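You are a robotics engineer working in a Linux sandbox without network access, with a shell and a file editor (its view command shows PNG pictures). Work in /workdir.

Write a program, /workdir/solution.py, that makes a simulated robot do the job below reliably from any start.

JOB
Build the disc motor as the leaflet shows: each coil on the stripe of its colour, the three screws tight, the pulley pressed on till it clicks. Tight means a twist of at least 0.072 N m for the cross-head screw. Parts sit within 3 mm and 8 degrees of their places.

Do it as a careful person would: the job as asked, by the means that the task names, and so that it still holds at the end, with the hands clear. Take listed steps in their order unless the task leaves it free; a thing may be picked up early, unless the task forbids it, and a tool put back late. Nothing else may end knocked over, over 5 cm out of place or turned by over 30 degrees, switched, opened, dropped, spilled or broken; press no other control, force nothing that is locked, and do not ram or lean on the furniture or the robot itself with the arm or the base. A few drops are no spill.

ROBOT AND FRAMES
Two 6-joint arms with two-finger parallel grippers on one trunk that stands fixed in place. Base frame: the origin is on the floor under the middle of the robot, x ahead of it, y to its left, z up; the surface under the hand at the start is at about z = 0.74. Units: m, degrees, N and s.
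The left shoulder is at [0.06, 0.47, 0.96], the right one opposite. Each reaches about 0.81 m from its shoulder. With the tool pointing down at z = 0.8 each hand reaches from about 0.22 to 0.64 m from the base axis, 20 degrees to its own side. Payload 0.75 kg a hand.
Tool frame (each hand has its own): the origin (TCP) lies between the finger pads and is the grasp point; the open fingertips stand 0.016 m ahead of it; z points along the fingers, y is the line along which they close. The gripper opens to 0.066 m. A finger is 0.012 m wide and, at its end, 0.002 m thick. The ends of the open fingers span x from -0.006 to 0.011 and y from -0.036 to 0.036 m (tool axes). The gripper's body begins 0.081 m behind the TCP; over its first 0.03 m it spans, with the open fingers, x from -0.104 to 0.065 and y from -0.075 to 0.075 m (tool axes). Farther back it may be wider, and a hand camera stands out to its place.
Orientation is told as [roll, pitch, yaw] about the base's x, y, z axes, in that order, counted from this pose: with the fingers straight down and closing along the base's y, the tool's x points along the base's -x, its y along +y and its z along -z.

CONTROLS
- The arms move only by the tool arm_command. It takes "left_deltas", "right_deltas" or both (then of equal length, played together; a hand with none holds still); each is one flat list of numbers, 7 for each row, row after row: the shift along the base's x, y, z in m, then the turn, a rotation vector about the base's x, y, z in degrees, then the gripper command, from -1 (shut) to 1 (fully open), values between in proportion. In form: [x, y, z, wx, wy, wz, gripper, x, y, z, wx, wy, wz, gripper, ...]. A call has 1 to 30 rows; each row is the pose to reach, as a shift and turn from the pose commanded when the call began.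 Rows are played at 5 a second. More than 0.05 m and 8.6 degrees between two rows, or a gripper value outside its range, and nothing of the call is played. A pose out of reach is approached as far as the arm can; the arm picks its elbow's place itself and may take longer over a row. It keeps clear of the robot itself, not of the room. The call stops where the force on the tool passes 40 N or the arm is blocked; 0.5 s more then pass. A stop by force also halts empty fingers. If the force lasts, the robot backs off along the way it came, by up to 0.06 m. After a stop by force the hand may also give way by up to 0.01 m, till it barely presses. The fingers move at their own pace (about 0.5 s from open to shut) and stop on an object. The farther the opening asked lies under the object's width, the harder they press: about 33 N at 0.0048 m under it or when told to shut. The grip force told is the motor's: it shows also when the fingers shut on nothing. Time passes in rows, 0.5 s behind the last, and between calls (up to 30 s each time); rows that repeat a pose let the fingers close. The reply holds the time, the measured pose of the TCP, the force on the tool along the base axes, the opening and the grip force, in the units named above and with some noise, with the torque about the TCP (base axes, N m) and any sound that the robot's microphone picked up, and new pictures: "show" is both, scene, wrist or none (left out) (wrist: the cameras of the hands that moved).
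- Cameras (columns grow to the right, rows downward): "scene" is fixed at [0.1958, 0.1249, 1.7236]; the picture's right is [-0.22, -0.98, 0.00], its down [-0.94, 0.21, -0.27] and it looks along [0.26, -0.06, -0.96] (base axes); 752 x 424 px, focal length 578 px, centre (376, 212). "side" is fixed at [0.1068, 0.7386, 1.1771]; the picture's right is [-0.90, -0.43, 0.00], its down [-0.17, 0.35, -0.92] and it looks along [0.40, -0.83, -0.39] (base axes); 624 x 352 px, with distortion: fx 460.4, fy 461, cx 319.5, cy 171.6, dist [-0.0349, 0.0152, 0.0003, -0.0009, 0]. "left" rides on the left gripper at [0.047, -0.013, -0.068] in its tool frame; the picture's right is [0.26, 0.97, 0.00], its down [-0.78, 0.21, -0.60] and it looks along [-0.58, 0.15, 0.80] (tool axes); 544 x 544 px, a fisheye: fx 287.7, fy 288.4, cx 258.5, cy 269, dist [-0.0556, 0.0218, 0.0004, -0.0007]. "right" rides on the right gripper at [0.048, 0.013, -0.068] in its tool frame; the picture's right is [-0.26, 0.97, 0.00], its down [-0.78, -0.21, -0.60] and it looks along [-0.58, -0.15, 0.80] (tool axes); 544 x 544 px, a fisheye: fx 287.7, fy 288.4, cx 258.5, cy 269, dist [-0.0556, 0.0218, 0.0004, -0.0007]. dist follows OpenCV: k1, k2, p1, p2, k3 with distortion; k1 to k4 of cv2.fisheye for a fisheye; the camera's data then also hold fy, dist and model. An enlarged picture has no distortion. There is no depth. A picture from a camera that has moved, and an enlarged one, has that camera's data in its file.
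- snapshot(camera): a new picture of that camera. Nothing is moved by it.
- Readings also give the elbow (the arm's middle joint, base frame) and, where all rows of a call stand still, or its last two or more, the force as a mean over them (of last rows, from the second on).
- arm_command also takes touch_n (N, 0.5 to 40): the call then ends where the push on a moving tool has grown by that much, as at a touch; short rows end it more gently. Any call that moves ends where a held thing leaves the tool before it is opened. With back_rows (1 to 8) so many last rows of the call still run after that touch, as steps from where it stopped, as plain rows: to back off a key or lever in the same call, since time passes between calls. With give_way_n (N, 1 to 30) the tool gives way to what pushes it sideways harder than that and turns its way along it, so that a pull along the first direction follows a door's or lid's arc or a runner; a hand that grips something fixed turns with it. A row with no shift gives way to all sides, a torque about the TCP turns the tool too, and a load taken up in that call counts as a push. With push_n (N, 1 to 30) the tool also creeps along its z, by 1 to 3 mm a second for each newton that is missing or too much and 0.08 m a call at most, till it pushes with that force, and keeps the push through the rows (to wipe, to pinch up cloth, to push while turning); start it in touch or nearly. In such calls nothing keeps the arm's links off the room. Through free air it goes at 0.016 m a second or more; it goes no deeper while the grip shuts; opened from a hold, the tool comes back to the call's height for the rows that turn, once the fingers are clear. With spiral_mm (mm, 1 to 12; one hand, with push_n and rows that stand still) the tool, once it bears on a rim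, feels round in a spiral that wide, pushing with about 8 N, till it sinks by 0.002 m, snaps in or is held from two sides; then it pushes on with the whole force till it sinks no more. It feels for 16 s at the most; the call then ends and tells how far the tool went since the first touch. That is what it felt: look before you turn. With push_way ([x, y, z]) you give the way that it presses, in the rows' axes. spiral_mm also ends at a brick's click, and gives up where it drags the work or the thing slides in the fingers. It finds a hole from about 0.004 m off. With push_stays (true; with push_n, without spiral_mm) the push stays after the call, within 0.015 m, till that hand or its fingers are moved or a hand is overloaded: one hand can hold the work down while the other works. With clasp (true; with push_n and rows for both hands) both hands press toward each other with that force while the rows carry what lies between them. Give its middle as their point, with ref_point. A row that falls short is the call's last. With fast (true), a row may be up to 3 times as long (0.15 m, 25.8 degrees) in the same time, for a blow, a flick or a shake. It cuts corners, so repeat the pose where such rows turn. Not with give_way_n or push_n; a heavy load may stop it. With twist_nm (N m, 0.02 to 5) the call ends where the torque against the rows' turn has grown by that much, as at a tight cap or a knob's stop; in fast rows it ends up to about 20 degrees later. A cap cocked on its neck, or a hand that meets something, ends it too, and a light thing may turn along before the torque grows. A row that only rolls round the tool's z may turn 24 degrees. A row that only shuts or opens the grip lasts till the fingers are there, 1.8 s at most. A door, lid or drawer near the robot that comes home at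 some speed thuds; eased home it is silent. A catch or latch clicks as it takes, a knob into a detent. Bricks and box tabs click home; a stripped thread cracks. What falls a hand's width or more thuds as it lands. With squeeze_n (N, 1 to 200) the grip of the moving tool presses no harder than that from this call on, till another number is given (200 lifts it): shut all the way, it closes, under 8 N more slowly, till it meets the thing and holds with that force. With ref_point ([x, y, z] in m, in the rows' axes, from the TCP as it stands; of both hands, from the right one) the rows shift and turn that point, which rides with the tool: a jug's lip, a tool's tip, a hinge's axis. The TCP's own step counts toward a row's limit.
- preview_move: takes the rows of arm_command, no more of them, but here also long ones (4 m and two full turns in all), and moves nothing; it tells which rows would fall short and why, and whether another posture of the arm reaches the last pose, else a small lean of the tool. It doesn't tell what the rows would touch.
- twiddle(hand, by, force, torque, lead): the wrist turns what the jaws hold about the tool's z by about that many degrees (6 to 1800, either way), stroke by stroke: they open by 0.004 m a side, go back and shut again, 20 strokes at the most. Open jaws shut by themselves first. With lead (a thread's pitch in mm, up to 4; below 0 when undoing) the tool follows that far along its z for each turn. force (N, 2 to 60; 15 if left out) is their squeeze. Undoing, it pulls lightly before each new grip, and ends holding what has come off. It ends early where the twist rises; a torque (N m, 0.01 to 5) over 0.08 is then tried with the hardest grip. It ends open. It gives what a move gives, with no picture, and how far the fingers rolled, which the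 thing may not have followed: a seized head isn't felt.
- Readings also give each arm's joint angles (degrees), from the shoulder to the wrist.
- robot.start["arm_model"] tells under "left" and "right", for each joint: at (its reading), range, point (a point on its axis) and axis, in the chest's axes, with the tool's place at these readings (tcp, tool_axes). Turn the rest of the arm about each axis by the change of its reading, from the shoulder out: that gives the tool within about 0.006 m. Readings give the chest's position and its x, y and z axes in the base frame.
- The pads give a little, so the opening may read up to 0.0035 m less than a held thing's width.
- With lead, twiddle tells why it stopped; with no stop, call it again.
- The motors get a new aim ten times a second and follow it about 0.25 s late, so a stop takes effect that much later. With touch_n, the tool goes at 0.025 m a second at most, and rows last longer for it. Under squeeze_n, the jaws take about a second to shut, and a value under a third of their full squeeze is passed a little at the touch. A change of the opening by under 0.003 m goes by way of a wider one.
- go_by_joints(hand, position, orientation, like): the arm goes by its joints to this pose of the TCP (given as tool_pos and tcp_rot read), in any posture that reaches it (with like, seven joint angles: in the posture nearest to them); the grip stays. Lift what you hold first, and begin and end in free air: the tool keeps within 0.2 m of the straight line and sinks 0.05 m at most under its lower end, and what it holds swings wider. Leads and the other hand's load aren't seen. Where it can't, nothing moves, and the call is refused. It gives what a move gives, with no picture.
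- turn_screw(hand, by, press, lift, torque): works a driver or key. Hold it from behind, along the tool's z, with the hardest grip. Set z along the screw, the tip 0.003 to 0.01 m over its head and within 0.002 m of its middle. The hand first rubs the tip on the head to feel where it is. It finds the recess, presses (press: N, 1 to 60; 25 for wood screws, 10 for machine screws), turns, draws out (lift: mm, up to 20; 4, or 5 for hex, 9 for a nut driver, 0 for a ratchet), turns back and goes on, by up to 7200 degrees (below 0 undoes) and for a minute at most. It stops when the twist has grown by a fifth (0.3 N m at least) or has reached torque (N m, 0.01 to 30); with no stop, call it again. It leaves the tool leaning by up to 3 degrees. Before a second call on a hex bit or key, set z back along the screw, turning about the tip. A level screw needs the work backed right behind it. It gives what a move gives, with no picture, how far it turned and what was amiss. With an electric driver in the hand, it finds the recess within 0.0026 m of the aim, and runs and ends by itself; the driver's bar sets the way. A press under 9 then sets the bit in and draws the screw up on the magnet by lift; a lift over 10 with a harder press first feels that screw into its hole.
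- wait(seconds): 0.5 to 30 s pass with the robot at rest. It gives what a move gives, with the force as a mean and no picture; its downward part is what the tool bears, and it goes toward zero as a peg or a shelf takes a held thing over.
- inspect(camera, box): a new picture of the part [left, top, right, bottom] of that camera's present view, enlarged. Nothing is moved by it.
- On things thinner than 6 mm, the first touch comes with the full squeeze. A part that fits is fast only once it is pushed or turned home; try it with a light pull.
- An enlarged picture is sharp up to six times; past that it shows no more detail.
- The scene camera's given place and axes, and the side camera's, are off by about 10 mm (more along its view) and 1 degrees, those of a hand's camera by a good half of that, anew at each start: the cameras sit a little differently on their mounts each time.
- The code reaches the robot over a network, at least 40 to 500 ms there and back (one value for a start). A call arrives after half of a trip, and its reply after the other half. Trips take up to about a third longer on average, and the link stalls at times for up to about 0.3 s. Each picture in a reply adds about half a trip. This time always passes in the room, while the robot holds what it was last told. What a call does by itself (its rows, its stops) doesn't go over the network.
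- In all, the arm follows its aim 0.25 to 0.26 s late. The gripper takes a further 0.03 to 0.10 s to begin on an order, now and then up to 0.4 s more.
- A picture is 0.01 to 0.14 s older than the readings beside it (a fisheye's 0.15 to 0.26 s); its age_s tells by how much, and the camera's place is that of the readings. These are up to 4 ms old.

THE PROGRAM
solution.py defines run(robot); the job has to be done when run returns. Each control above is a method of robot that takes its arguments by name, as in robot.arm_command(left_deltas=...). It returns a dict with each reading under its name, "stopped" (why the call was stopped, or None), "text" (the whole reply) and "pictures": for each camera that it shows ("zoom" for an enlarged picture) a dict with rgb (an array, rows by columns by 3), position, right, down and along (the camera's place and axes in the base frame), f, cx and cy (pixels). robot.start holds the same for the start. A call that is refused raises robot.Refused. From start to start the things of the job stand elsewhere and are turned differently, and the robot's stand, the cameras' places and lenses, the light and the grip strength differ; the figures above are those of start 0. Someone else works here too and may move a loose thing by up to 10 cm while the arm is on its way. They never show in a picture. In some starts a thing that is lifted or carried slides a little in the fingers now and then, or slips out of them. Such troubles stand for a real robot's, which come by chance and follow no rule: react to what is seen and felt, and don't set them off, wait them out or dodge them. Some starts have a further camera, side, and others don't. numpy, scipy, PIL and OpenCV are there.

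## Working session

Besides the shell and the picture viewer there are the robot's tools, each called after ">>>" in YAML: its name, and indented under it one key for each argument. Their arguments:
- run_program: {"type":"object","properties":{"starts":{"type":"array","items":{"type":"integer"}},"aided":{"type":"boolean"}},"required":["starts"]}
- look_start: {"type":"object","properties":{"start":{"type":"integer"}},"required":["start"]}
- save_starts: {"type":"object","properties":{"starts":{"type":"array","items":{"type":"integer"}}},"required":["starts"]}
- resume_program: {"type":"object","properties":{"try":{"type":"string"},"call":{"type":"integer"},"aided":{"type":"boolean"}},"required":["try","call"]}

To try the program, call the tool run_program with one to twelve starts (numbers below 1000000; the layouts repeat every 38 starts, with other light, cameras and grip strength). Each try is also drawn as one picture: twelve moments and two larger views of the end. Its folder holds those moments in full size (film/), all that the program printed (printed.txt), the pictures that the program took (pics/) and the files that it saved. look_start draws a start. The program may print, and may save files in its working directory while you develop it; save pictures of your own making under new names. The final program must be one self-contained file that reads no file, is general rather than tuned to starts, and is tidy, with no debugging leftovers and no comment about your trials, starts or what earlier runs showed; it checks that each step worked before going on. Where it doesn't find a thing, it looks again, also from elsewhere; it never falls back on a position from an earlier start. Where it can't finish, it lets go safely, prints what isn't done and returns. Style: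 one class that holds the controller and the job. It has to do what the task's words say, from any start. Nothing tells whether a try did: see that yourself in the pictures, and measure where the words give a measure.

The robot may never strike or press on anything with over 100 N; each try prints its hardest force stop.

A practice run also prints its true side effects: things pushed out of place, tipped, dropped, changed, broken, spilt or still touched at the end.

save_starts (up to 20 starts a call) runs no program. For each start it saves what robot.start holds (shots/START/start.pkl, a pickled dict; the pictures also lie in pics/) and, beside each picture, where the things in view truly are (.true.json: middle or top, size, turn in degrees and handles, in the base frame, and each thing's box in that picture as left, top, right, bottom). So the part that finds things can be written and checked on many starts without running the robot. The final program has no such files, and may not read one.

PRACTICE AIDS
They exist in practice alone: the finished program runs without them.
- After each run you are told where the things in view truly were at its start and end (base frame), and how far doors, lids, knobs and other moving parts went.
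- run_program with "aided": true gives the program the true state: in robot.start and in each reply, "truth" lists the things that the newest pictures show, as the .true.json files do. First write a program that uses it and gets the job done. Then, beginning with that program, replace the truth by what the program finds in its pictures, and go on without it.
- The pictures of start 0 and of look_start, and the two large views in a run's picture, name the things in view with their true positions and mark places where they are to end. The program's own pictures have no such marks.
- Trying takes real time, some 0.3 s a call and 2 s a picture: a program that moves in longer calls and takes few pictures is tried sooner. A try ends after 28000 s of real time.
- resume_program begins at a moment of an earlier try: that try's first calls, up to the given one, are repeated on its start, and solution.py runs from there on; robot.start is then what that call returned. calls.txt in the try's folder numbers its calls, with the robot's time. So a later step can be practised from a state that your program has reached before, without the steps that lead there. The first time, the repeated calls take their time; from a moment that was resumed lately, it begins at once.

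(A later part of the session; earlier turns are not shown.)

```bash
cd /workdir && cat src/d_kit.py src/e_room.py src/e_set.py src/f_find.py
```

```text
# ---------------------------------------------------------------------------------------------------- the kit

TABLE, BOARD = 740.0, 749.0
POSTS, CORES = (0, 120, 240), (30, 90, 150, 210, 270, 330)


def finger_shape(gap, whole=False):
    """Both fingers in the tool's frame: their straight ends, or all that they may hide."""
    rings = [(-17.5, 17.3, 4.5, 21.7, -28), (-1.5, 8.5, 0.05, 1.8, 16.1), (3, 3, 1, 1, 16.1)]
    if whole:
        rings = [(-38, 30, 7, 33, -84), (-27, 33, 5, 32, -50)] + [(-20, 20, 3.5, 23.5, -28), (-2.3, 9.3, -0.4, 2.4, 16.7),
                                                                  (3, 3, 1, 1, 16.7)]
    return joined(*(loft([oblong(x0, x1, *sorted([side * (gap / 2 + y0), side * (gap / 2 + y1)]), z)
                          for x0, x1, y0, y1, z in rings], DARK, (0,)) for side in (-1, 1)))


def base_shape(stripes=(ANY,) * 6):
    pieces = [lathe([(75, 0), (74.7, 12), (16.2, 12), (15.2, 11), (15.2, 7), (6.9, 7), (6.9, 0)], PLAIN, 64, quiet=(0, 6))]
    for way in POSTS:
        pieces.append(lathe([(7, 12), (7, 60), (4.75, 60), (4.75, 62.4), (4.15, 63), (2.7, 63), (2.7, 50)], PLAIN, 20,
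                            polar(64, way), (2, 3, 6)))
    for way, paint in zip(CORES, stripes):
        core = loft([oblong(38 - h, 38 + h, -h, h, z) for h, z in ((3.7, 12), (3.7, 28), (2.5, 30.3), (0, 30.3))], ANY)
        pieces.append(placed(joined(core, mark(oblong(27, 72, -8, 8, 12.15), paint, PLAIN)), spun(way)))
    return joined(*pieces)


def coil_shape(paint):
    def flange(z, bevel=0.0):
        return ring(13.94 - bevel, z, 24, half=(13 - bevel, 11.93 - bevel))
    bore = [ring(9, z, 24, half=(4.13, 4.13)) for z in (9.28, -9.28)]
    rings = bore + [flange(-9.28, 0.4), flange(-8.88), flange(-8.1), ring(10, -8.1, 24), ring(10, 8.1, 24), flange(8.1),
                    flange(8.88), flange(9.28, 0.4)] + bore[:1]
    hole = oblong(-4.13, 4.13, -4.13, 4.13, 9.45)
    strip = joined(mark(oblong(-11.83, 11.83, -5.22, 5.22, 9.43), PLAIN, paint), surface([hole[[0, 1, 2]], hole[[0, 2, 3]]]))
    return joined(loft(rings, [paint] * 5 + [WIRE] + [paint] * 3 + [ANY], (0, 2, 3, 4, 5, 6, 7, 8, 9)), strip)


def bearing_shape():
    half = [(4.96, 4), (5.44, 4.5), (7.85, 4.5), (12.4, 4.5), (14.4, 4.5), (15, 3.9)]
    paints = [ANY, ANY, DARK, ANY, ANY]
    return lathe(half[:1] + [(r, -z) for r, z in half] + half[::-1], [ANY] + paints + [ANY] + paints[::-1])


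def sleeve_shape():
    half = [(5.12, 5.9), (5.75, 6.55), (8.6, 6.55), (9, 6.15)]
    return lathe(half[:1] + [(r, -z) for r, z in half] + half[::-1], BRASS, 24)


def pulley_shape():
    half = [(4, 8), (16, 8), (16, 5), (13.2, 1.2)]
    return lathe(half[:1] + [(r, -z) for r, z in half] + half[::-1], ORANGE)


def screw_shape():
    return lathe([(0, -10), (2.05, -10), (2.55, -9.5), (2.55, 5.9), (4.68, 5.9), (4.68, 8.3), (4.43, 9.4), (3.79, 10), (3.02, 10),
                  (0, 7)], ANY, 24, quiet=(0, 2, 3, 5, 6, 9))


def head_shape():
    return lathe([(0, 5.9), (4.68, 5.9), (4.68, 8.3), (4.43, 9.4), (3.79, 10), (3.02, 10), (0, 7)], ANY, 24, quiet=(0, 2, 3, 6))


def rotor_shape():
    shaft = lathe([(0, -31), (3.2, -31), (4.2, -30), (4.2, -22), (8, -22), (8, -4), (50, -4), (50, 0), (10.7, 0),
                   (10.7, 11.4), (4.2, 11.4), (4.2, 34.4), (3.8, 34.9), (3.8, 52), (2.8, 53), (0, 53)],
                  [ANY] * 5 + [DARK] * 3 + [ANY] * 7, 40, quiet=(0, 15))
    return joined(shaft, *(lathe([(9.1, 0), (9.1, 1), (0, 1)], ANY, 16, polar(38.1, 45 * k)) for k in range(8)))


def plate_shape():
    hub = lathe([(10.5, 3), (10.5, 0), (21.9, 0), (21.9, 9.9), (15.8, 9.9), (15.2, 9.2), (15.2, 3), (10.5, 3)], PLAIN,
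                quiet=(0, 5, 6))
    ways = np.r_[np.linspace(-131, 131, 20), 160, 200]
    hole, rim = (np.array([polar(radius, way) for way in ways]) + 64 * X for radius in (2.87, 10.55))
    rim[-2:] = (19, 7.96, 0), (19, -7.96, 0)
    arm = loft([hole + 5.9 * UP, hole + 3 * UP, rim * (1, 1, 0) + 0.01 * UP, rim + 5.9 * UP, hole + 5.9 * UP], PLAIN, (0, 1))
    return joined(hub, *(placed(arm, spun(way)) for way in POSTS))


BOARD_EDGES = (-170, 110, -285, 285)  # in the frame of the base


def board_shape():
    x0, x1, y0, y1 = BOARD_EDGES
    return loft([oblong(x0, x1, y0, y1, TABLE - BOARD), oblong(x0, x1, y0, y1, 0), oblong(0, 0, 0, 0, 0)], [ANY, PLAIN])


def fixtures_shape():
    """What stands on the board: the base's nest, and the pegs and holders of the parts and of the screwdriver."""
    pegs = [(*polar(82.6, way)[:2], 6.5, 10.7) for way in (60, -60, 150, -150)]
    pegs += [(-87.1, y, 4.5, 10.6) for y in (-16.6, 16.6)] + [(-130, 50, 3.8, 7.6), (-130, -10, 2.8, 7.6)]
    pegs += [(-125, y, 8, 8) for y in (-83, -115, -147)] + [(x, y, 3.6, 9.5) for x in (10, 65) for y in (136, 187.5, 239)]
    pegs += [(x, 115, r, z) for x in (-65, -125) for r, z in ((9, 7.5), (4, 14))] + [(25, -190, 14, 14), (25, -190, 9.5, 19)]
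    pegs += [(-90, 214.5, 17, 16.5), (-115, -235, 14, 42)]
    return joined(block(-95, -74, -11.5, 11.5, 0, 10), lathe([(12, 42), (20, 75), (20, 98), (0, 100)], ANY, 16, (-115, -238)),
                  *(lathe([(r, 0), (r, z), (0, z)], ANY, 16, (x, y)) for x, y, r, z in pegs))


def leaflet_shape():
    """The leaflet on its stand, from the middle of its foot."""
    return loft([oblong(-3, 160, -214, 214, 0), oblong(-3, 160, -214, 214, 7), oblong(146, 160, -214, 214, 272),
                 oblong(150, 150, 0, 0, 272)], ANY)


def off_board(base, points):
    """How far points lie outside the board's outline; below zero, inside it."""
    x0, x1, y0, y1 = BOARD_EDGES
    p = apply(inv(base), points)
    return np.maximum(np.maximum(x0 - p[..., 0], p[..., 0] - x1), np.maximum(y0 - p[..., 1], p[..., 1] - y1))


def ground(base, points, margin=0.0):
    return np.where(off_board(base, points) < margin, BOARD, TABLE)


# ---------------------------------------------------------------------------------------------------- clearance


def hull(points):
    """A convex solid: its corners and the planes of its faces."""
    found = ConvexHull(points)
    return Record(corners=np.asarray(points, float)[found.vertices], planes=np.unique(found.equations.round(4), axis=0))


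def dots(shape, step):
    """Points about a step apart on those faces of a shape that don't look down."""
    a, b, c = shape.faces.transpose(1, 0, 2)
    normal = np.cross(b - a, c - a)
    area = np.linalg.norm(normal, axis=1) / 2 * (unit(normal)[:, 2] > -0.9)
    chance = np.random.default_rng(0)
    k = chance.choice(len(area), int(6 * area.sum() / step ** 2), p=area / area.sum())
    u, v = np.sort(chance.random((2, len(k), 1)), axis=0)
    points = np.r_[a, a[k] * u + b[k] * (v - u) + c[k] * (1 - v)]
    return points[np.unique(np.round(points / step), axis=0, return_index=True)[1]]


def box(x0, x1, y0, y1, z0, z1):
    return np.r_[oblong(x0, x1, y0, y1, z0), oblong(x0, x1, y0, y1, z1)]


FINGER_END = hull(np.r_[oblong(-1.5, 8.5, 0, 1.8, 16.1), oblong(-17.5, 17.3, 4.5, 21.7, -28)])
FINGER_ROOT = hull(np.r_[oblong(-17.5, 17.3, 4.5, 21.7, -28), oblong(-26, 31, 6, 31, -48), oblong(-38, 30, 8, 32, -84)])
BODY = [hull(box(*sizes)) for sizes in ((-36, 36, -76, 76, -200, -81), (30, 68, -32, 32, -105, -56),
                                        (-106, -30, -36, 36, -160, -92))]


def distance(solid, points):
    """About how far the nearest of the points is from a convex solid; below zero, inside it."""
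    return (points @ solid.planes[:, :3].T + solid.planes[:, 3]).max(1).min(initial=99.0)


def clearance(base, obstacles, tool, gap, load=None):
    """How near the fingertips, and how near the rest of the hand or its load, come to the obstacles or the ground."""
    near = apply(inv(tool), obstacles[np.abs(obstacles - tool[:3, 3]).max(1) < 200])
    folded = np.c_[near[:, 0], np.abs(near[:, 1]) - gap / 2, near[:, 2]]

    def above(corners):
        points = apply(tool, corners)
        return (points[:, 2] - ground(base, points, 1.0)).min()

    def finger(solid):
        corners = solid.corners + (0, gap / 2, 0)
        return min(distance(solid, folded), above(np.r_[corners, corners * (1, -1, 1)]))

    rest = [finger(FINGER_ROOT)] + [min(distance(s, near), above(s.corners)) for s in BODY + ([load] if load else [])]
    return finger(FINGER_END), min(rest)


def cheapest(options, extra, patience):
    """The option that costs least once an extra, which is slow to reckon, is added; the likeliest are tried first."""
    best = Record(cost=math.inf)
    for option in sorted(options, key=lambda option: option.cost)[:patience]:
        if option.cost >= best.cost:
            break
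        cost = option.cost + extra(option)
        if cost < best.cost:
            best = Record(**{**vars(option), "cost": cost})
    return best


# ---------------------------------------------------------------------------------------------------- the parts


FLIP = pose(turn(X, 180))


def make_grip(way, point, width, depth, cost=0.0):
    """The fingers close on a point of a part, along its y turned by way, and their tips reach that deep past it. A point
    under the part's middle is taken from below."""
    down = FINGERS_DOWN if point[2] > 0 else np.eye(3)
    return Record(at=pose(turn(UP, way) @ down, point), width=width, depth=depth, cost=cost)


def end_grips(height, width, *depths):
    return [make_grip(0, (0, 0, side * height), width, depth, k) for side in (1, -1) for k, depth in enumerate(depths)]


def holding(grip, pitch, slant=0):
    """The tool's pose in the part's frame, pitched about the line along which the fingers close. The part comes round
    from a slant of that line as they shut."""
    return grip.at @ pose(turn(X, slant) @ turn(Y, pitch)) @ pose(None, UP * grip.depth - TIP)


def make_kind(name, shape, paint, grips, **traits):
    """A kind of part. It fits its place again after a turn by period (0: by any angle) and, if it flips, upside down.
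    It shows as a blob of some radius at one of some heights, in its homes or loose; it may lean, lie, and be spun in ways
    that look different. Let go at a tilt of up to rights, it falls upright."""
    corners = shape.faces.reshape(-1, 3)
    usual = dict(period=0, flips=False, lies=False, lean=28, spins=(0,), heights=(9,), homes=(), sure=0.42, pitches=60, rights=33)
    return Record(name=name, shape=shape, paint=paint, grips=grips, dots=dots(shape, 2.5), foot=corners[:, 2].min(),
                  hull=hull(np.unique(corners.round(2), axis=0)), top=corners[:, 2].max(),
                  radius=np.linalg.norm(corners, axis=1).max(), **{**usual, **traits})


COIL_GRIPS = [make_grip(way, (0, 0, height), width, 8, cost) for height in (8.6, -8.6)
              for way, width, cost in ((0, 23.8, 0), (90, 26, 0.3), (50, 27.9, 1.5), (130, 27.9, 1.5))]
COILS = {paint: make_kind(name + " coil", coil_shape(paint), paint, COIL_GRIPS, period=180, lies=True, spins=(0, 45, 90, 135),
                          blob=13, heights=(12,)) for paint, name in ((RED, "red"), (YELLOW, "yellow"), (BLUE, "blue"))}
BEARING = make_kind("bearing", bearing_shape(), ANY, end_grips(2.5, 30, 2.5, 1), flips=True, lean=18, blob=15,
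                    homes=[spun(0, (x, 115, 12)) for x in (-65, -125)], pitches=45)
SLEEVE = make_kind("sleeve", sleeve_shape(), BRASS, end_grips(1.5, 18, 3.5), flips=True, lies=True, blob=9)
PULLEY = make_kind("pulley", pulley_shape(), ORANGE, end_grips(6.5, 32, 7), flips=True, lies=True, blob=16, heights=(13,))
SCREW = make_kind("screw", screw_shape(), ANY, [make_grip(0, (0, 0, 7.6), 9.2, 3), make_grip(0, (0, 0, 7.6), 9.2, 1.2, 1),
                                                make_grip(0, (0, 0, -6), 5, 3, 3)],
                  lies=True, lean=60, blob=6, heights=(4, 16), pitches=85, rights=3)
ROTOR = make_kind("rotor", rotor_shape(), DARK, [make_grip(0, (0, 0, 44), 7.6, 6)], lean=24, spins=(0, 22), blob=50,
                  heights=(31,), homes=[spun(0, (-90, 214.5, 38))], pitches=55, rights=3)
PLATE = make_kind("plate", plate_shape(), ANY, [make_grip(way, (38, 0, 2.7), 15.8, 4) for way in (0, 180)], period=120, lean=7,
                  spins=range(0, 120, 20), blob=30, heights=(7,), homes=[spun(0, (25, -190, 14))], sure=0.3, pitches=45, rights=8)
KIT = [ROTOR, PLATE, BEARING, BEARING, PULLEY, *COILS.values(), *COILS.values(), SLEEVE, SCREW, SCREW, SCREW]


def make_slot(name, kind, seat, entry, until, hover=12):
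    """A part's place in the base's frame. The part enters it entry higher, is brought to hover over that, and may be let
    go until higher than its place."""
    return Record(name=name, kind=kind, seat=seat, entry=entry, until=until, hover=hover, thing=None, fast=False)


def leaflet_steps(stripes):
    """The places of the parts, step by step."""
    return [[make_slot("the lower bearing", BEARING, spun(0, UP * 11.5), 5, 3)],
            [make_slot("the %s at %d degrees" % (COILS[paint].name, way), COILS[paint], spun(way + 90, polar(38, way, 21.3)), 18.3, 5)
             for way, paint in zip(CORES, stripes)],
            [make_slot("the rotor", ROTOR, spun(0, UP * 38.3), 9, 2)],
            [make_slot("the sleeve", SLEEVE, spun(0, UP * 56.2), 41.6, 12)],
            [make_slot("the plate", PLATE, spun(0, UP * 60), 3, 1, 33)],
            [make_slot("the screw at %d degrees" % way, SCREW, spun(0, polar(64, way, 60)), 15.9, 9) for way in POSTS],
            [make_slot("the upper bearing", BEARING, spun(0, UP * 67.5), 28.3, 5)],
            [make_slot("the pulley", PULLEY, spun(0, UP * 83.5), 15.8, 3)]]


def right_way_up(kind, at, up=UP):
    return at @ FLIP if kind.flips and at[:3, 2] @ up < 0 else at


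def turns(kind):
    return range(0, 360, kind.period or 15)


def lined_up(kind, seat, at):
    """Of the poses in which a part fits a seat, the one that is turned least from its present pose."""
    local = inv(seat) @ at
    yaw = heading(swing(local[:3, 2], UP) @ local[:3, 0])
    return seat @ spun(yaw - wrap(yaw, kind.period) if kind.period else yaw)


def resting(base, kind, rot, point):
    """The pose, with these axes and over this point, in which a part touches the board or the table."""
    corners = kind.hull.corners @ rot.T + (point[0], point[1], 0)
    return pose(rot, (point[0], point[1], (ground(base, corners) - corners[:, 2]).max()))


def settled(base, kind, at):
    """The pose that a part falls into when it is let go on the ground: upright, or on its side."""
    at = right_way_up(kind, at)
    axis = at[:3, 2]
    return resting(base, kind, swing(axis, UP if angle(axis, UP) < 45 else axis * (1, 1, 0)) @ at[:3, :3], at[:3, 3])


def misfit(kind, at, seat):
    """How high a part is over its seat, how far beside it, and by how many degrees it is turned from it."""
    d = offset(at, lined_up(kind, seat, at))
    return d[2], math.hypot(d[0], d[1]), math.degrees(np.linalg.norm(d[3:]))


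# ---------------------------------------------------------------------------------------------------- finding


def hidden_pixels(view, faces):
    mask = np.zeros(view.rgb.shape[:2], np.uint8)
    sizes = np.linalg.norm(faces - np.roll(faces, 1, 1), axis=2).max(1)
    for some, n in ((faces[sizes <= 30], 1), (faces[sizes > 30], 6)):
        share = np.arange(n)[:, None, None, None] / n
        rims = project(view, some * (1 - share) + np.roll(some, -1, 1) * share)
        for rim in rims.transpose(1, 2, 0, 3).reshape(-1, 3 * n, 2).round().astype(np.int32):
            cv2.fillPoly(mask, [rim], 255)
    return cv2.dilate(mask, np.ones((5, 5), np.uint8))


def shown(view, points):
    """The pixels of an array of points, and whether they are in plain sight."""
    pixels = project(view, points)
    return pixels, in_frame(view, pixels) & (sample(hidden_pixels(view, view.screens), pixels) == 0)


def votes(views, measure, points):
    """The mean, over the views that show them, of a measure of the picture at an array of points."""
    total, weight = 0.0, 0.15
    for view in views:
        pixels, seen = shown(view, points)
        near = seen * np.minimum(250 / np.linalg.norm(points - view.at[:3, 3], axis=-1), 1.3) ** 2
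        total, weight = total + near * sample(measure(view).astype(np.float32), pixels), weight + near
    return total / weight


def painted(*paints):
    return lambda view: np.max([suits(view.rgb / view.white, paint) for paint in paints], axis=0)


def rough_white(view):
    rgb = view.rgb[::4, ::4].reshape(-1, 3)
    return np.percentile(rgb[(rgb.min(1) > 0.55 * rgb.max(1)) & (rgb.max(1) > 60)], 35, axis=0)


def find_base(view):
    """Looks for the star of six stripes, and fits the base there."""
    x, y, k = np.arange(150, 800, 3.0), np.arange(-550, 550, 3.0), np.arange(-30, 31) * 3.0
    vivid = votes([view], painted(RED, YELLOW, BLUE), grid_of(x, y, BOARD + 12))
    radius, way = np.hypot(k[:, None], k[None]), np.degrees(np.arctan2(k[None], k[:, None]))
    peaks = []
    for yaw in (0, 15, -30, -15):
        stripe = (abs(np.radians(wrap(way - yaw - 30, 60))) * radius < 8) & (radius > 30) & (radius < 72)
        match = cv2.filter2D(vivid, -1, stripe / stripe.sum() - (radius < 90) / (radius < 90).sum())
        for _ in range(2):
            i, j = np.unravel_index(match.argmax(), match.shape)
            peaks.append((match[i, j], x[i], y[j], yaw))
            cv2.circle(match, (int(j), int(i)), 12, 0, -1)
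    guesses = [spun(yaw + more, (x, y, BOARD)) for _, x, y, yaw in sorted(peaks)[-4:] for more in (0, 60)]
    found = best_fit(base_shape(), guesses, [view], firmness(20, 5), (24, 14, 8, 4, 2), 300)
    x0, x1, y0, y1 = BOARD_EDGES
    inside = grid_of(np.linspace(x0, x1, 12), np.linspace(y0, y1, 24), 0)

    def greenness(at):
        return suits(sample(view.rgb, project(view, apply(at, inside))) / view.white, GREEN).mean()

    found.at = min((found.at @ spun(way) for way in POSTS), key=greenness)
    return found


def board_white(views, base):
    x0, x1, y0, y1 = BOARD_EDGES
    grid, colours = grid_of(np.arange(x0 + 10, x1 - 10, 8), np.arange(y0 + 10, y1 - 10, 8), 0), []
    for view in views:
        pixels, seen = shown(view, apply(base, grid))
        colours.append(sample(view.rgb, pixels)[seen & (np.linalg.norm(grid, axis=-1) > 90)])
    return np.median(np.concatenate(colours), axis=0)


def read_stripes(views, base):
    """The colour of the stripe under each core."""
    points = np.array([apply(base @ spun(way), grid_of(np.arange(48, 70, 3), np.arange(-5, 6, 5), 12)).reshape(-1, 3)
                       for way in CORES])
    return tuple(np.array(list(COILS))[np.argmax([votes(views, painted(paint), points).mean(1) for paint in COILS], axis=0)])


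def find_leaflet(views, base):
    """The middle of the leaflet's foot: the near edge of the big patch beyond the board that isn't table."""
    x, y = np.arange(BOARD_EDGES[1] + 4, 300, 2.0), np.arange(-450, 450, 2.0)
    patch = votes(views, lambda view: 1 - painted(GREEN)(view), apply(base, grid_of(x, y, TABLE - BOARD))) > 0.55
    patch = cv2.morphologyEx(patch.astype(np.uint8), cv2.MORPH_OPEN, np.ones((21, 21), np.uint8))
    y, foot = y[patch.any(0)], x[patch.argmax(0)[patch.any(0)]]
    if len(y) < 100:
        return None
    on = abs(y - np.median(y)) < 150
    for tolerance in (15, 6, 6):
        line = np.polyfit(y[on], foot[on], 1)
        on = abs(np.polyval(line, y) - foot) < tolerance
    middle = (y[on].min() + y[on].max()) / 2
    return base @ spun(-math.degrees(math.atan(line[0])), (np.polyval(line, middle), middle, TABLE - BOARD))


def evidence(kind):
    """A measure of how much each pixel of a view looks like a part of this kind."""
    def dark_spots(view):
        light, green = view.rgb[..., 1], painted(GREEN)(view)
        disc = cv2.getStructuringElement(cv2.MORPH_ELLIPSE, (21, 21))
        darker = ramp(1 - light / (cv2.morphologyEx(light, cv2.MORPH_CLOSE, disc) + 1), 0.12, 0.4)
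        return np.maximum(darker * (1 - green), cv2.morphologyEx(green, cv2.MORPH_BLACKHAT, disc))

    def edginess(view):
        grey = np.log(view.rgb[..., 0] + view.rgb[..., 1] + 30)
        return ramp(cv2.morphologyEx(grey, cv2.MORPH_GRADIENT, np.ones((5, 5), np.uint8)), 0.08, 0.3)

    def wound(view):
        flange = painted(kind.paint)(view)
        return np.maximum(flange, painted(WIRE)(view) * cv2.dilate(flange, np.ones((19, 19), np.uint8)))

    return dark_spots if kind is SCREW else edginess if kind.paint == ANY else wound if kind.paint in COILS else painted(kind.paint)


def spots(views, base, kind, count, known):
    """The places, clear of the known faces, where the views best agree that something looks like a part of this kind."""
    corner, size, measure = np.array([-230, -440]), kind.blob, evidence(kind)
    points = apply(base, grid_of(np.arange(corner[0], 290, 2), np.arange(corner[1], 500, 2), 0))
    points[..., 2] = ground(base, points)
    layers = [votes(views, measure, points + UP * height) for height in kind.heights]
    weight, out = np.max([cv2.GaussianBlur(layer, (0, 0), size / 3.3) - cv2.GaussianBlur(layer, (0, 0), size * 0.7)
                          for layer in layers], axis=0), []
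    if kind.paint == ANY:
        for face in ((apply(inv(base), known)[..., :2] - corner) / 2).round().astype(np.int32):
            cv2.polylines(cv2.fillPoly(weight, [face[:, ::-1].copy()], 0), [face[:, ::-1].copy()], True, 0, 4)
    least = max(0.03, 0.25 * weight.max())
    while len(out) < count and weight.max() > least:
        i, j = np.unravel_index(weight.argmax(), weight.shape)
        out.append(points[i, j])
        cv2.circle(weight, (int(j), int(i)), int(size * 0.85), 0, -1)
    return out


def attitudes(kind):
    """The ways in which a part may be turned when it rests somewhere: upright, leaning, lying or upside down."""
    leans = [(0, 0)] + [(kind.lean, way) for way in range(0, 360, 60)]
    leans += [(90, way) for way in range(0, 360 if kind is SCREW else 180, 30) if kind.lies] + [(180, 0)] * (kind is SCREW or kind is PLATE)
    return [turn(polar(1, way), tilt) @ turn(UP, spin) for tilt, way in leans for spin in kind.spins[::1 + (tilt == 90)]]


def best_views(views, point, count):
    """The nearest views that show a point, from different sides as far as possible."""
    left = [view for view in views if in_frame(view, project(view, point), 14) and unhidden(view.screens, view.at[:3, 3], point[None])[0]]
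    chosen = []
    while left and len(chosen) < count:
        def merit(view):
            apart = min([angle(view.at[:3, 3] - point, other.at[:3, 3] - point) for other in chosen] + [25])
            return view.focal[0] / np.linalg.norm(view.at[:3, 3] - point) * (apart + 15)
        chosen.append(left.pop(int(np.argmax([merit(view) for view in left]))))
    return chosen


def near_view(view, point, radius):
    """The view with only those screens that may hide something within a radius of a point."""
    sight = point - view.at[:3, 3]
    corners = view.screens - view.at[:3, 3]
    middle, size = corners.mean(1), np.linalg.norm(corners - corners.mean(1, keepdims=True), axis=2).max(1, initial=0)
    return view_with(view, screens=view.screens[np.linalg.norm(np.cross(middle, unit(sight)), axis=1) < radius + size])


def strip_support(at, views):
    """How well the views bear out that a coil has its pale strip on top, along its x, and nothing like it below."""
    support, weight = 0.0, 0.3
    for view, side in product(views, (1, -1)):
        facing = unit(view.at[:3, 3] - at[:3, 3]) @ at[:3, 2] * side
        points = apply(at, grid_of(np.array([-8.5, 0, 8.5]), np.array([-8.5, 0, 8.5]), 9.3 * side)).reshape(9, 3)[[1, 7, 3, 5]]
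        if facing > 0.2 and unhidden(view.screens, view.at[:3, 3], points).all():
            rgb = sample(view.rgb, project(view, points[None]))[0] / view.white
            vivid = np.ptp(rgb, axis=1) / (rgb.max(1) + 0.05)
            paler = 1 - vivid[:2].sum() / (vivid[2:].sum() + 0.02)
            support += facing * (min(paler, 0.4) - 0.15 if side > 0 else 0.15 - min(abs(paler), 0.4))
            weight += facing
    return support / weight


def recognise(views, kind, guesses, older=()):
    """The pose, near one of the guesses, in which a part of this kind best explains the views."""
    middle, reach, colours = np.mean([guess[:3, 3] for guess in guesses], axis=0), min(kind.blob / 2, 12), kind.paint != ANY
    views = [near_view(view, middle, kind.radius + 20) for view in views]
    found = best_fit(kind.shape, guesses, views, firmness(reach, 15), (reach + 3, reach * 0.7 + 2, 4, 3, 2.5, 2), 160, colours)
    if kind.paint in COILS and found.score > kind.sure:
        ways = [best_fit(kind.shape, [found.at @ pose(turn(X, flip) @ turn(UP, spin))], views, firmness(2, 6), (3, 2), 120, True)
                for flip in (0, 180) for spin in (0, 90)]
        found = max(ways, key=lambda way: way.score + strip_support(way.at, views + list(older)))
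    found.at = right_way_up(kind, found.at)
    return found


def find_parts(views, base, kind, count, known, taken):
    """Up to count poses of parts of a kind: in their holders, or wherever the views show one. Known are the faces of all
    else that stands about, and taken the poses of the parts of this kind that are accounted for."""
    finds, masked = [], [view_with(view, screens=np.r_[view.screens, known]) for view in views]
    places = [[base @ home @ spun(spin) for spin in kind.spins] for home in kind.homes]
    for stage in range(2):
        finds += [recognise(best_views(masked, guesses[0][:3, 3] + UP * min(kind.top, 8), 3), kind, guesses) for guesses in places]
        poses = []
        for found in sorted(finds, key=lambda found: -found.score):
            if found.score > kind.sure and all(np.linalg.norm(found.at[:3, 3] - at[:3, 3]) > 1.3 * kind.blob for at in poses + taken):
                poses.append(found.at)
        if len(poses) >= count or stage:
            return poses[:count]
        places = [[resting(base, kind, rot, point) for rot in attitudes(kind)] for point in spots(masked, base, kind, 2 * count + 1, known)]


def measure(kind, at, view):
    """Fits a part finely in a close view, and stands it upright where it nearly is."""
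    found = fit(kind.shape, at, [view], firmness(3, 5), (2, 1), 300)
    if angle(found.at[:3, 2], UP) < 6:
        upright = pose(swing(found.at[:3, 2], UP) @ found.at[:3, :3], found.at[:3, 3])
        again = fit(kind.shape, upright, [view], firmness(2, (0.3, 0.3, 10)), (1.5, 1), 300)
        if again.score > found.score - 0.05:
            return again.at
    return found.at


def cross_angle(view, at):
    """By how many degrees, of 90, the cross in a screw's head is turned in the room."""
    points = np.array([ring(radius, 9.2, 48) for radius in (1.6, 2.0, 2.4)]) @ swing(UP, at[:3, 2]).T + at[:3, 3]
    shade = np.log(sample(view.rgb, project(view, points)).mean((0, 2)) + 5)
    return -np.angle(np.fft.fft(shade)[4], deg=True) / 4
```

```bash
cd /workdir && cat src/m_motion.py src/n_look.py src/o_plan.py
```

```text
# ---------------------------------------------------------------------------------------------------- the robot


class MotorBuilder:
    """Moves the two arms, keeps track of the kit and does the job."""

    def __init__(self, robot):
        self.robot = robot
        self.arms = [make_arm(hand, robot.start) for hand in ("right", "left")]
        self.base = None
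        self.stripes = (ANY,) * 6
        self.steps = leaflet_steps((RED, YELLOW, BLUE) * 2)
        self.things = [Record(kind=kind, at=None, last=None, views=[], relays=0, fitted=False) for kind in KIT]
        self.furniture, self.fixed = np.zeros((0, 3, 3)), np.zeros((0, 3))
        self.misses, self.searches = [], 0

    # ------------------------------------------------------------------------------------------------ moving

    def call(self, name, **arguments):
        reply = getattr(self.robot, name)(**arguments)
        for arm in self.arms if "right_tool_pos" in reply else ():
            arm.read, arm.gap = read_pose(reply, arm.hand), reply[arm.hand + "_finger_gap"] * 1000
        return reply

    def send(self, arm, aims, openings, **options):
        """Plays rows to these commanded poses, in as many calls as that takes, and minds what the hand holds."""
        rows, last = [], arm.aim
        for aim, opening in zip(aims, openings):
            d = offset(aim, last)
            rolls = np.linalg.norm(d[:3]) < 1e-3 and np.linalg.norm(np.cross(d[3:], last[:3, 2])) < 1e-5
            n = int(max(np.linalg.norm(d[:3]) / 47, np.degrees(np.linalg.norm(d[3:])) / (23.6 if rolls else 8.3))) + 1
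            rows += [(nudge(last, d * k / n), opening) for k in range(1, n + 1)]
            last = aim
        while True:
            deltas = []
            while rows and len(deltas) < 30 and np.linalg.norm(offset(rows[0][0], arm.aim)[3:]) < 2.7:
                last, opening = rows.pop(0)
                d = offset(last, arm.aim)
                deltas.append([*d[:3] / 1000, *np.degrees(d[3:]), np.clip(2 * opening / OPEN - 1, -1, 1)])
            reply = self.call("arm_command", **{arm.hand + "_deltas": np.ravel(deltas).tolist()}, **options)
            arm.aim, arm.opening = last, opening
            if reply["stopped"]:
                self.take_over(arm)
            if arm.held and arm.gap < 2.5:
                thing, arm.held = arm.held, None
                self.lose(thing, tool_of(arm))
                raise RuntimeError("the %s slipped out of the fingers" % thing.kind.name)
            if reply["stopped"] or not rows:
                return reply

    def take_over(self, arm):
        """Gives the arm a commanded pose that is known, which that at the start or after a stop is not."""
        arm.aim = aim_for(arm, joints(arm, arm.read))
        try:
            self.call("go_by_joints", hand=arm.hand, position=(arm.aim[:3, 3] / 1000).tolist(),
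                      orientation=Rotation.from_matrix(arm.aim[:3, :3] @ FINGERS_DOWN).as_euler("xyz", degrees=True).tolist())
        except self.robot.Refused:
            arm.aim = arm.read

    def play(self, arm, path, opening=None, free=True, urge=1.0, **options):
        """Goes through these joint readings, each joint aimed ahead by its friction, and then lets the joints rest so
        that they don't creep on. A new opening is taken first. In free air it learns the sag."""
        start = anchor = joints(arm, arm.read)
        opening = arm.opening if opening is None else opening
        way, aims = np.zeros(6), [arm.aim] * (opening != arm.opening)
        for q in path:
            moves = abs(q - anchor) > 2e-4
            way, anchor = np.where(moves, np.sign(q - anchor), way), np.where(moves, q, anchor)
            aims.append(aim_for(arm, q, way * urge))
        aims += [aims[-1], aim_for(arm, path[-1])]
        reply = self.send(arm, aims, [opening] * len(aims), **options)
        if free and not reply["stopped"]:
            behind = np.clip(path[-1] - joints(arm, arm.read), -0.008, 0.008) * (abs(path[-1] - start) > 0.012)
            arm.sag = np.clip(0.9 * arm.sag + 0.25 * behind, -0.008, 0.008)
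        return reply

    def eased(self, arm, path, pace):
        """Rows along a fine path of joint readings: at most pace mm each, and shorter at both ends."""
        path = np.array(path)
        tools = [frames(arm, q)[0] for q in path]
        steps = np.array([offset(b, a) for a, b in zip(tools, tools[1:])])
        run = np.r_[0, np.cumsum(np.maximum(np.linalg.norm(steps[:, :3], axis=1), 300 * np.linalg.norm(steps[:, 3:], axis=1)))]
        marks = [0.0]
        while marks[-1] < run[-1] or len(marks) < 2:
            left = run[-1] - marks[-1]
            marks.append(marks[-1] + min(pace, pace / 3 + marks[-1], 0.6 * left + pace / 12, left))
        return list(np.array([np.interp(marks[1:], run, column) for column in path.T]).T)

    def line(self, arm, goal, start=None):
        start = tool_of(arm) if start is None else start
        return [joints_for(arm, nudge(start, offset(goal, start) * k / 8)) for k in range(9)]

    def glide(self, arm, goal, pace=12, **options):
        """Moves the tool along a straight line."""
        return self.play(arm, self.eased(arm, self.line(arm, goal), pace), **options)

    def rates(self, arm, point):
        """How a point of the tool's frame shifts with each of the three big joints."""
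        tool, points, axes = frames(arm, joints(arm, arm.read))
        return footing(arm, arm.errors)[:3, :3] @ np.cross(axes, apply(tool, point) - points).T[:, :3]

    def step(self, arm, turned, **options):
        """Turns the three big joints by so much from where they read."""
        return self.play(arm, [joints(arm, arm.read) + np.r_[turned, 0, 0, 0]], **options)

    def settle(self, arm, point, target, aside, heights, tries=6):
        """Brings a point of the tool's frame to within aside of the arc that the shoulder would take it along to the
        target, between two heights over it. A joint that sticks is urged harder."""
        urge = np.ones(6)
        for k in range(tries + 1):
            rates, now, before = self.rates(arm, point), apply(tool_of(arm), point), joints(arm, arm.read)[:3]
            turned = np.linalg.solve(rates, target - now)
            slide = rates[:2] - np.outer(rates[:2, 1], rates[2]) / rates[2, 1]
            misses, height = np.linalg.norm(slide, axis=0) * abs(turned), now[2] + rates[2, 2] * turned[2] - target[2]
            good = np.linalg.norm(misses) < aside * (1 + 0.08 * k) and heights[0] < now[2] - target[2] < heights[1]
            if good or k == tries:
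                return good
            turned[1] = 0 if heights[0] < height < heights[1] else turned[1] + np.mean(heights) / rates[2, 1]
            turned[::2] *= misses[::2] > aside / 2
            self.step(arm, turned, urge=urge)
            share = (joints(arm, arm.read)[:3] - before) * turned / np.maximum(turned ** 2, 1e-12)
            self.note('     settle', rates @ turned, misses, share, urge[:3])
            urge[:3] = np.where((turned != 0) & (share < 0.35), urge[:3] + (0.9, 0.15, 0.3), 1)

    def dip(self, arm, point, target, **options):
        """Lowers a point of the tool's frame to the target's height by the shoulder alone."""
        drop = target[2] - apply(tool_of(arm), point)[2]
        self.step(arm, [0, drop / self.rates(arm, point)[2, 1], 0], free=False, **options)
        return apply(tool_of(arm), point) - target

    def grip(self, arm, *openings, **options):
        """Takes the fingers through these openings, with the arm at rest."""
        return self.send(arm, [arm.aim] * len(openings), openings, **options)

    def obstacles(self, without=()):
        loose = [apply(t.at, t.kind.dots) for t in self.things if t.at is not None and not any(t is w for w in without)]
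        return np.concatenate([self.fixed] + loose)

    def room(self, arm, tool, obstacles, gap=None):
        """The least clearance of the hand, with what it holds, at a pose."""
        load = hull(apply(arm.hold, arm.held.kind.hull.corners)) if arm.held else None
        return min(clearance(self.base, obstacles, tool, arm.gap if gap is None else gap, load))

    def lifted(self, arm, tool, height):
        """The joint readings for a tool raised to a height, and drawn in or out as far as the arm needs for that."""
        tool = shifted(tool, UP * max(0.0, height - tool[2, 3]))
        inward = unit((arm.shoulder - tool[:3, 3]) * (1, 1, 0))
        options = [joints_for(arm, shifted(tool, inward * d)) for d in (0, 8, 16, 25, 40, 60, -20, -40)]
        return next((q for q in options if freedom(q) > -2), options[0])

    def travel(self, arm, goal, opening=None):
        """Goes to a pose in free air, over whatever stands between."""
        start, obstacles = tool_of(arm), self.obstacles([arm.held])
        gap = arm.gap if opening is None else max(arm.gap, opening)
        ends, best = (joints(arm, arm.read), joints_for(arm, goal)), None
        for height in (0, 810, 840, 870, 900, 940, 990):
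            corners = [ends[0], self.lifted(arm, start, height), self.lifted(arm, goal, height), ends[1]]
            legs = [np.linspace(a, b, 2 + int(np.abs(b - a).max() / 0.035)) for a, b in zip(corners, corners[1:])]
            least = min(self.room(arm, true_tool(arm, q), obstacles, gap) for q in legs[1]) if self.base is not None else 99
            if best is None or least > best[0] + 1:
                best = least, np.concatenate(legs)
            if least > 14:
                break
        reply = self.play(arm, self.eased(arm, best[1], 38), opening)
        if reply["stopped"]:
            raise RuntimeError("the %s arm was stopped on its way: %s" % (arm.hand, reply["stopped"]))

    def park(self, arm):
        """Takes an arm out of the other's way."""
        side = np.sign(arm.shoulder[1])
        goal = pose(tool_axes(0, 0), (400, side * 490, 980))
        if span(tool_of(arm)[:3, 3], goal[:3, 3]) > 50:
            self.travel(arm, goal)

    def take_turn(self, arm):
        self.park(next(other for other in self.arms if other is not arm))

    # ------------------------------------------------------------------------------------------------ looking

    def look(self, arm, point=None, radius=None):
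        """A picture from the hand's camera; with a point, one enlarged to that radius around it."""
        if point is None:
            picture = self.call("snapshot", camera=arm.hand)["pictures"][arm.hand]
        else:
            whole = make_view(self.robot.start["pictures"][arm.hand], 1)
            whole.at = tool_of(arm) @ true_camera(arm)
            half = int(np.clip(whole.focal[0] * radius / np.linalg.norm(point - whole.at[:3, 3]), 46, 170))
            u, v = np.clip(project(whole, point), half, whole.size - half).astype(int).tolist()
            picture = self.call("inspect", camera=arm.hand, box=[u - half, v - half, u + half, v + half])["pictures"]["zoom"]
        view = make_view(picture, arm.white)
        read = shifted(arm.read, view.told[:3, 3] - apply(arm.read, arm.camera[:3, 3]))
        view.arm, view.q, view.gap, view.lens = arm, joints(arm, read), arm.gap, inv(read @ arm.camera) @ view.told
        return register(arm, view)

    def viewpoint(self, arm, point, distance, taste):
        """A pose from which the hand's camera has a point in plain sight, the best by taste(tool, joints)."""
        sight = true_camera(arm)[:3, 3] + unit((-0.22, -0.004 * arm.camera[1, 3], 1)) * distance
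        options = []
        for aside, tilt, spin in product((0, -35, 35), range(-10, 70, 10), range(-150, 180, 30)):
            rot = tool_axes(heading(point - arm.shoulder) + aside, tilt, spin)
            tool = pose(rot, point - rot @ sight)
            q = joints_for(arm, tool)
            if freedom(q) > 5:
                options.append((strain(q) / 2 + taste(tool, q), tool))
        obstacles = self.obstacles([arm.held])
        for _, tool in sorted(options, key=lambda option: option[0]):
            if self.room(arm, tool, obstacles, OPEN) > 18:
                return tool
        return None

    def sight_fingers(self, arm, view):
        found = fit(finger_shape(view.gap), view.tool, [view_with(view, screens=np.zeros((0, 3, 3)))], firmness(8, 1),
                    (3, 1.5, 0.8) if any(s.q is None for s in arm.sightings) else (12, 7, 4, 2, 0.8), 300)
        if found.score > 0.45:
            arm.sightings.append(sighting(view, found, np.eye(4), firmness(0.3, 0.4)))
        return found

    def sight_base(self, arm, view, guess=None):
        """Fits the base and its board in a view, and learns the arm's errors from that."""
        shape, firm = base_shape(self.stripes), firmness(15, 4)
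        found = fit(shape, self.base if guess is None else guess, [view], firm, (18, 9, 4, 2), 300)
        if found.score < 0.55 and span(view.at[:3, 3], self.base[:3, 3]) < 260:
            other = find_base(view)
            near = span(other.at[:3, 3], self.base[:3, 3]) < 60 and angle(other.at[:3, 0], self.base[:3, 0]) < 15
            found = other if near and other.score > found.score else found
        arm.sightings = [s for s in arm.sightings if s.q is not view.q]
        self.note('base', arm.hand, found.score, found.count, offset(found.at, self.base) * DEG)
        if found.score > 0.45 and found.count > 120:
            found = fit(joined(shape, board_shape()), found.at, [view], firm, (4, 1.5), 900)
            arm.sightings.append(sighting(view, found, self.base, firmness(0.3, 0.15), view.q))
        calibrate(arm)

    def furnish(self, shape, step):
        """Takes note of something that stays where it is."""
        self.furniture, self.fixed = np.r_[self.furniture, shape.faces], np.r_[self.fixed, dots(shape, step)]

    def find_board(self):
        for x, y, tilt in ((330, 170, 5), (400, 260, 10), (300, 130, 15)):
            views = []
            for arm in self.arms:
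                self.travel(arm, pose(tool_axes(0, tilt), (x, y * np.sign(arm.shoulder[1]), 1010)), OPEN)
            for arm in self.arms:
                view = self.look(arm)
                arm.white = view.white = rough_white(view)
                self.sight_fingers(arm, view)
                calibrate(arm)
                views.append(register(arm, view))
            finds = [find_base(view) for view in views]
            best = max(finds, key=lambda found: found.score * min(1, found.count / 250))
            if best.score > 0.4:
                self.base = spun(heading(best.at[:3, 0]), (*best.at[:2, 3], BOARD))
                self.furnish(placed(joined(base_shape(), fixtures_shape()), self.base), 3)
                for view, found in zip(views, finds):
                    near = found.score > 0.4 and span(found.at[:3, 3], best.at[:3, 3]) < 60
                    self.sight_base(view.arm, view, found.at if near else None)
                return views
        raise RuntimeError("the motor's base is nowhere to be seen")

    def glance(self, arm, point, distance, spin=None, opening=OPEN):
        """Goes to take a picture of the place round a point, from above and with the wrist spun so if it can."""
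        def taste(tool, q):
            spun_off = angle(tool[:3, 0], -X) / 40 if spin is None else (np.degrees(q[5]) - spin) / 25
            return (angle(tool[:3, 2], -UP) / 25) ** 2 + spun_off ** 2
        tool = self.viewpoint(arm, point, distance, taste)
        if tool is None:
            return []
        self.take_turn(arm)
        self.travel(arm, tool, opening)
        return [self.look(arm)]

    def rounds(self, arm):
        """The points that an arm looks at to see its half of the table."""
        side = np.sign(arm.shoulder[1])
        return [self.base[:3, 3] + (x, side * y, 0) for x, y in ((110, 90), (-120, 90), (-120, 280), (110, 280))]

    def survey(self):
        """Calibrates both arms on the base, and takes pictures of all that lies on and around the board."""
        for arm in self.arms:
            self.take_over(arm)
        views = self.find_board()
        for arm in self.arms[::-1]:
            stops = [(self.base[:3, 3], 210, spin, opening) for spin, opening in ((-100, 30), (20, 10), (110, OPEN))]
            for k, stop in enumerate(stops + [(point, 270) for point in self.rounds(arm)]):
                for view in self.glance(arm, *stop):
                    if k < len(stops):
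                        self.sight_fingers(arm, view)
                    self.sight_base(arm, view)
                    views.append(view)
            own = [register(arm, view) for view in views if view.arm is arm]
            arm.white = board_white(own, self.base)
            for view in own:
                self.sight_base(arm, register(arm, view))
        return [register(view.arm, view) for view in views]

    def take_stock(self, views):
        """Reads the stripes, and finds the leaflet and the parts."""
        self.stripes = read_stripes(views, self.base)
        self.steps = leaflet_steps(self.stripes)
        leaflet = find_leaflet(views, self.base)
        if leaflet is not None:
            self.furnish(placed(leaflet_shape(), leaflet), 7)
        for thing in self.things:
            self.locate(thing.kind, views)

    def known_faces(self, without=None):
        parts = [apply(t.at, t.kind.shape.faces) for t in self.things if t.at is not None and t is not without]
        return np.concatenate([self.furniture] + parts)

    def locate(self, kind, views, doubted=()):
        """Finds missing parts of a kind in these views, but not at the doubted poses; tells if there were any."""
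        missing = [t for t in self.things if t.kind is kind and t.at is None]
        taken = [t.at for t in self.things if t.kind is kind and t.at is not None] + list(doubted)
        poses = find_parts(views, self.base, kind, len(missing), self.known_faces(), taken) if missing else []
        for thing, at in zip(missing, poses):
            thing.at, thing.views = at, best_views(views, at[:3, 3], 4)
            self.note('found', kind.name, (inv(self.base) @ at)[:3, 3].round(), at[:3, 2])
        return bool(poses)

    def lose(self, thing, near):
        thing.at, thing.last = None, near[:3, 3]

    def search(self, thing):
        """Looks for a part round the place where it was last, and then all over the table, from other sides each time."""
        self.searches += 1
        views, turned = [], (0, 70, -70)[self.searches % 3]
        doubted = [at for at in self.misses if sum(span(at[:3, 3], other[:3, 3]) < 10 for other in self.misses) > 1]
        tours = [[(arm, point, turned) for point in self.rounds(arm)] for arm in self.arms]
        if thing.last is not None:
            arm, point = min(self.arms, key=lambda arm: span(arm.shoulder, thing.last)), np.r_[thing.last[:2], BOARD]
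            tours.insert(0, [(arm, point, turned / 2 + spin) for spin in (-70, 70)])
        for tour in tours:
            for arm, point, spin in tour:
                views += self.glance(arm, point, 270, spin)
            if self.locate(thing.kind, views, doubted):
                return
        self.misses = []
        raise RuntimeError("a %s is nowhere to be seen" % thing.kind.name)


    # ------------------------------------------------------------------------------------------------ planning

    def effort(self, arm, tool):
        if tool[2, 2] > -0.3:
            return math.inf
        q = joints_for(arm, tool)
        return strain(q) + (angle(tool[:3, 2], -UP) / 30) ** 2 if freedom(q) > 0 else math.inf

    def crowding(self, tool, gap, obstacles):
        """What it costs that the hand comes near to things at a pose and on its way there."""
        near = clearance(self.base, obstacles, tool, gap)
        if near[0] > -0.5 and near[1] > 2:
            near = np.minimum(near, clearance(self.base, obstacles, tool @ pose(None, -UP * 15), gap))
        if near[0] <= -0.5 or near[1] <= 2:
            return math.inf
        return (max(0, 3.5 - near[0]) / 1.5) ** 2 + (max(0, 12 - near[1]) / 4) ** 2

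    def seatings(self, slots):
        """Gives the ways in which an arm can take a part, held so, to one of these slots."""
        def endings(arm, hold):
            ends = [Record(slot=slot, seat=self.base @ slot.seat @ spun(way)) for slot in slots for way in turns(slot.kind)]
            for end in ends:
                end.tool = shifted(end.seat, UP * end.slot.until) @ inv(hold)
                end.cost = self.effort(arm, end.tool)
            return ends
        return endings

    def reach(self, arm, point, tilt):
        rot = tool_axes(heading(point - arm.shoulder), tilt)
        return self.effort(arm, pose(rot, point - rot @ TIP))

    def free_spots(self, thing, seat, arm):
        """Places with room to set a thing down, and what it costs for this arm to take it on from there to a seat."""
        kind, obstacles = thing.kind, self.obstacles([thing])
        points = apply(self.base, grid_of(np.arange(-145, 100, 20), np.arange(-380, 400, 20), 0)).reshape(-1, 3)
        points[:, 2] = ground(self.base, points)
        foot = 20 if kind is ROTOR else kind.radius
        room = np.minimum(*(cKDTree(some[:, :2]).query(points[:, :2])[0] - size
                            for some, size in ((obstacles, foot), (obstacles[obstacles[:, 2] > BOARD + 15], kind.radius))))
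        free = (room > 14) & (abs(off_board(self.base, points)) > foot + 8)
        seated = {tilt: self.reach(arm, seat + UP * kind.top, tilt) for tilt in (5, 15, 25, 35)}
        spots = [Record(point=point, cost=min(self.reach(arm, point + UP * kind.top * 1.5, tilt) / 2 + min(cost, 12)
                                              for tilt, cost in seated.items()) + (max(0, 40 - spare) / 15) ** 2)
                 for point, spare in zip(points[free], room[free])]
        return [spot for spot in spots if spot.cost < 30 and span(spot.point, thing.at[:3, 3]) > 30]

    def stagings(self, thing, slots, taker):
        """Gives the ways in which an arm can set a part, held so, down where and how the taker can go on with it: upright,
        or lying with its top towards the taker."""
        kind, tables = thing.kind, {}
        spots = self.free_spots(thing, apply(self.base, slots[0].seat[:3, 3]), taker)
        rots = np.array([tool_axes(way, tilt) for way in range(0, 360, 15) for tilt in range(-50, 55, 5)])
        for arm in self.arms:
            tables[arm.hand] = chosen = []
            for spot in sorted(spots, key=lambda spot: spot.cost + min(self.reach(arm, spot.point + UP * kind.top * 1.5, t) for t in (10, 30))):
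                if len(chosen) < 5 and all(span(spot.point, other.point) > 50 for other, _ in chosen):
                    chosen.append((spot, np.array([self.effort(arm, pose(rot, spot.point + UP * (kind.top + 15))) for rot in rots])))

        def endings(arm, hold):
            axes, ends = rots @ hold[:3, 2], []
            tilts = np.degrees(np.arccos(np.clip(abs(axes[:, 2]) if kind.flips else axes[:, 2], -1, 1)))
            for spot, efforts in tables[arm.hand]:
                towards = axes @ unit((taker.shoulder - spot.point) * (1, 1, 0))
                lying = 11 + 6 * (1 - (abs(towards) if kind.flips else towards)) + ((tilts - 90) / 12) ** 2
                outlook = np.where(tilts <= kind.rights, (tilts / 24) ** 2, np.where(kind.lies & (abs(tilts - 90) < 20), lying, np.inf))
                costs = spot.cost + efforts / 2 + outlook
                for k in np.argsort(costs)[:6]:
                    seat = resting(self.base, kind, rots[k] @ hold[:3, :3], spot.point)
                    ends.append(Record(slot=None, seat=seat, tool=shifted(seat, UP) @ inv(hold), cost=costs[k], onward=spot.cost))
            return ends
        return endings

    def ending(self, ends, gap, obstacles):
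        return cheapest(ends, lambda end: self.crowding(end.tool, gap + 5, obstacles), 14)

    def plan(self, thing, endings, pitches, slants=(0,), without=None):
        """The best way to take a thing up and bring it to one of the endings, if there is any."""
        kind, obstacles, options = thing.kind, self.obstacles([thing, without]), []
        for arm, grip, pitch in product(self.arms, kind.grips, range(-pitches, pitches + 1, 5)):
            tools = [thing.at @ spun(way) @ holding(grip, pitch, slant) for way in turns(kind) for slant in slants]
            takes = [Record(cost=effort / 2 + (14 - play) / 8, tool=tool, opening=grip.width + play + slants[0] / 5)
                     for tool, effort in ((tool, self.effort(arm, tool)) for tool in tools) if effort < 40 for play in (14, 8)]
            if takes:
                hold = right_way_up(kind, inv(holding(grip, pitch)), -UP)
                ends = endings(arm, hold)
                least = min(take.cost for take in takes) + min([end.cost for end in ends] + [math.inf])
                options.append(Record(cost=least + min(abs(pitch) / 40, 1.6) ** 2 + grip.cost, least=least, arm=arm, grip=grip,
                                      hold=hold, takes=takes, ends=ends, endings=endings, thing=thing))

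        def extra(option):
            option.take = cheapest(option.takes, lambda take: self.crowding(take.tool, take.opening, obstacles), 14)
            if option.take.cost == math.inf:
                return math.inf
            option.end = self.ending(option.ends, option.grip.width, obstacles)
            return option.take.cost + option.end.cost - option.least
        return cheapest(options, extra, 150)

    def relay(self, thing, slots, taker, slants):
        """The best way to bring a thing to a free spot, with the cost of the way on from there."""
        kind = thing.kind
        plan = self.plan(thing, self.stagings(thing, slots, taker), 120 if kind.lies else kind.pitches, slants)
        if plan.cost < math.inf:
            there = Record(kind=kind, at=settled(self.base, kind, plan.end.seat))
            onward = self.plan(there, self.seatings(slots), kind.pitches, without=thing).cost
            plan.cost += min(onward, 25 + plan.end.onward) - plan.end.onward + 2 + 6 * thing.relays + 20 * (kind.rights < 10)
        return plan

    def best_plan(self, thing, slots):
        """Straight to its slot where that is easy, else by way of a free spot; with a slanted grip if nothing else will do."""
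        for slants in ((0,), (14, -14), (26, -26)):
            plan = self.plan(thing, self.seatings(slots), thing.kind.pitches, slants)
            if plan.cost > 7:
                plan = min([plan] + [self.relay(thing, slots, arm, slants) for arm in self.arms], key=lambda plan: plan.cost)
            if plan.cost < math.inf:
                break
        return plan
```

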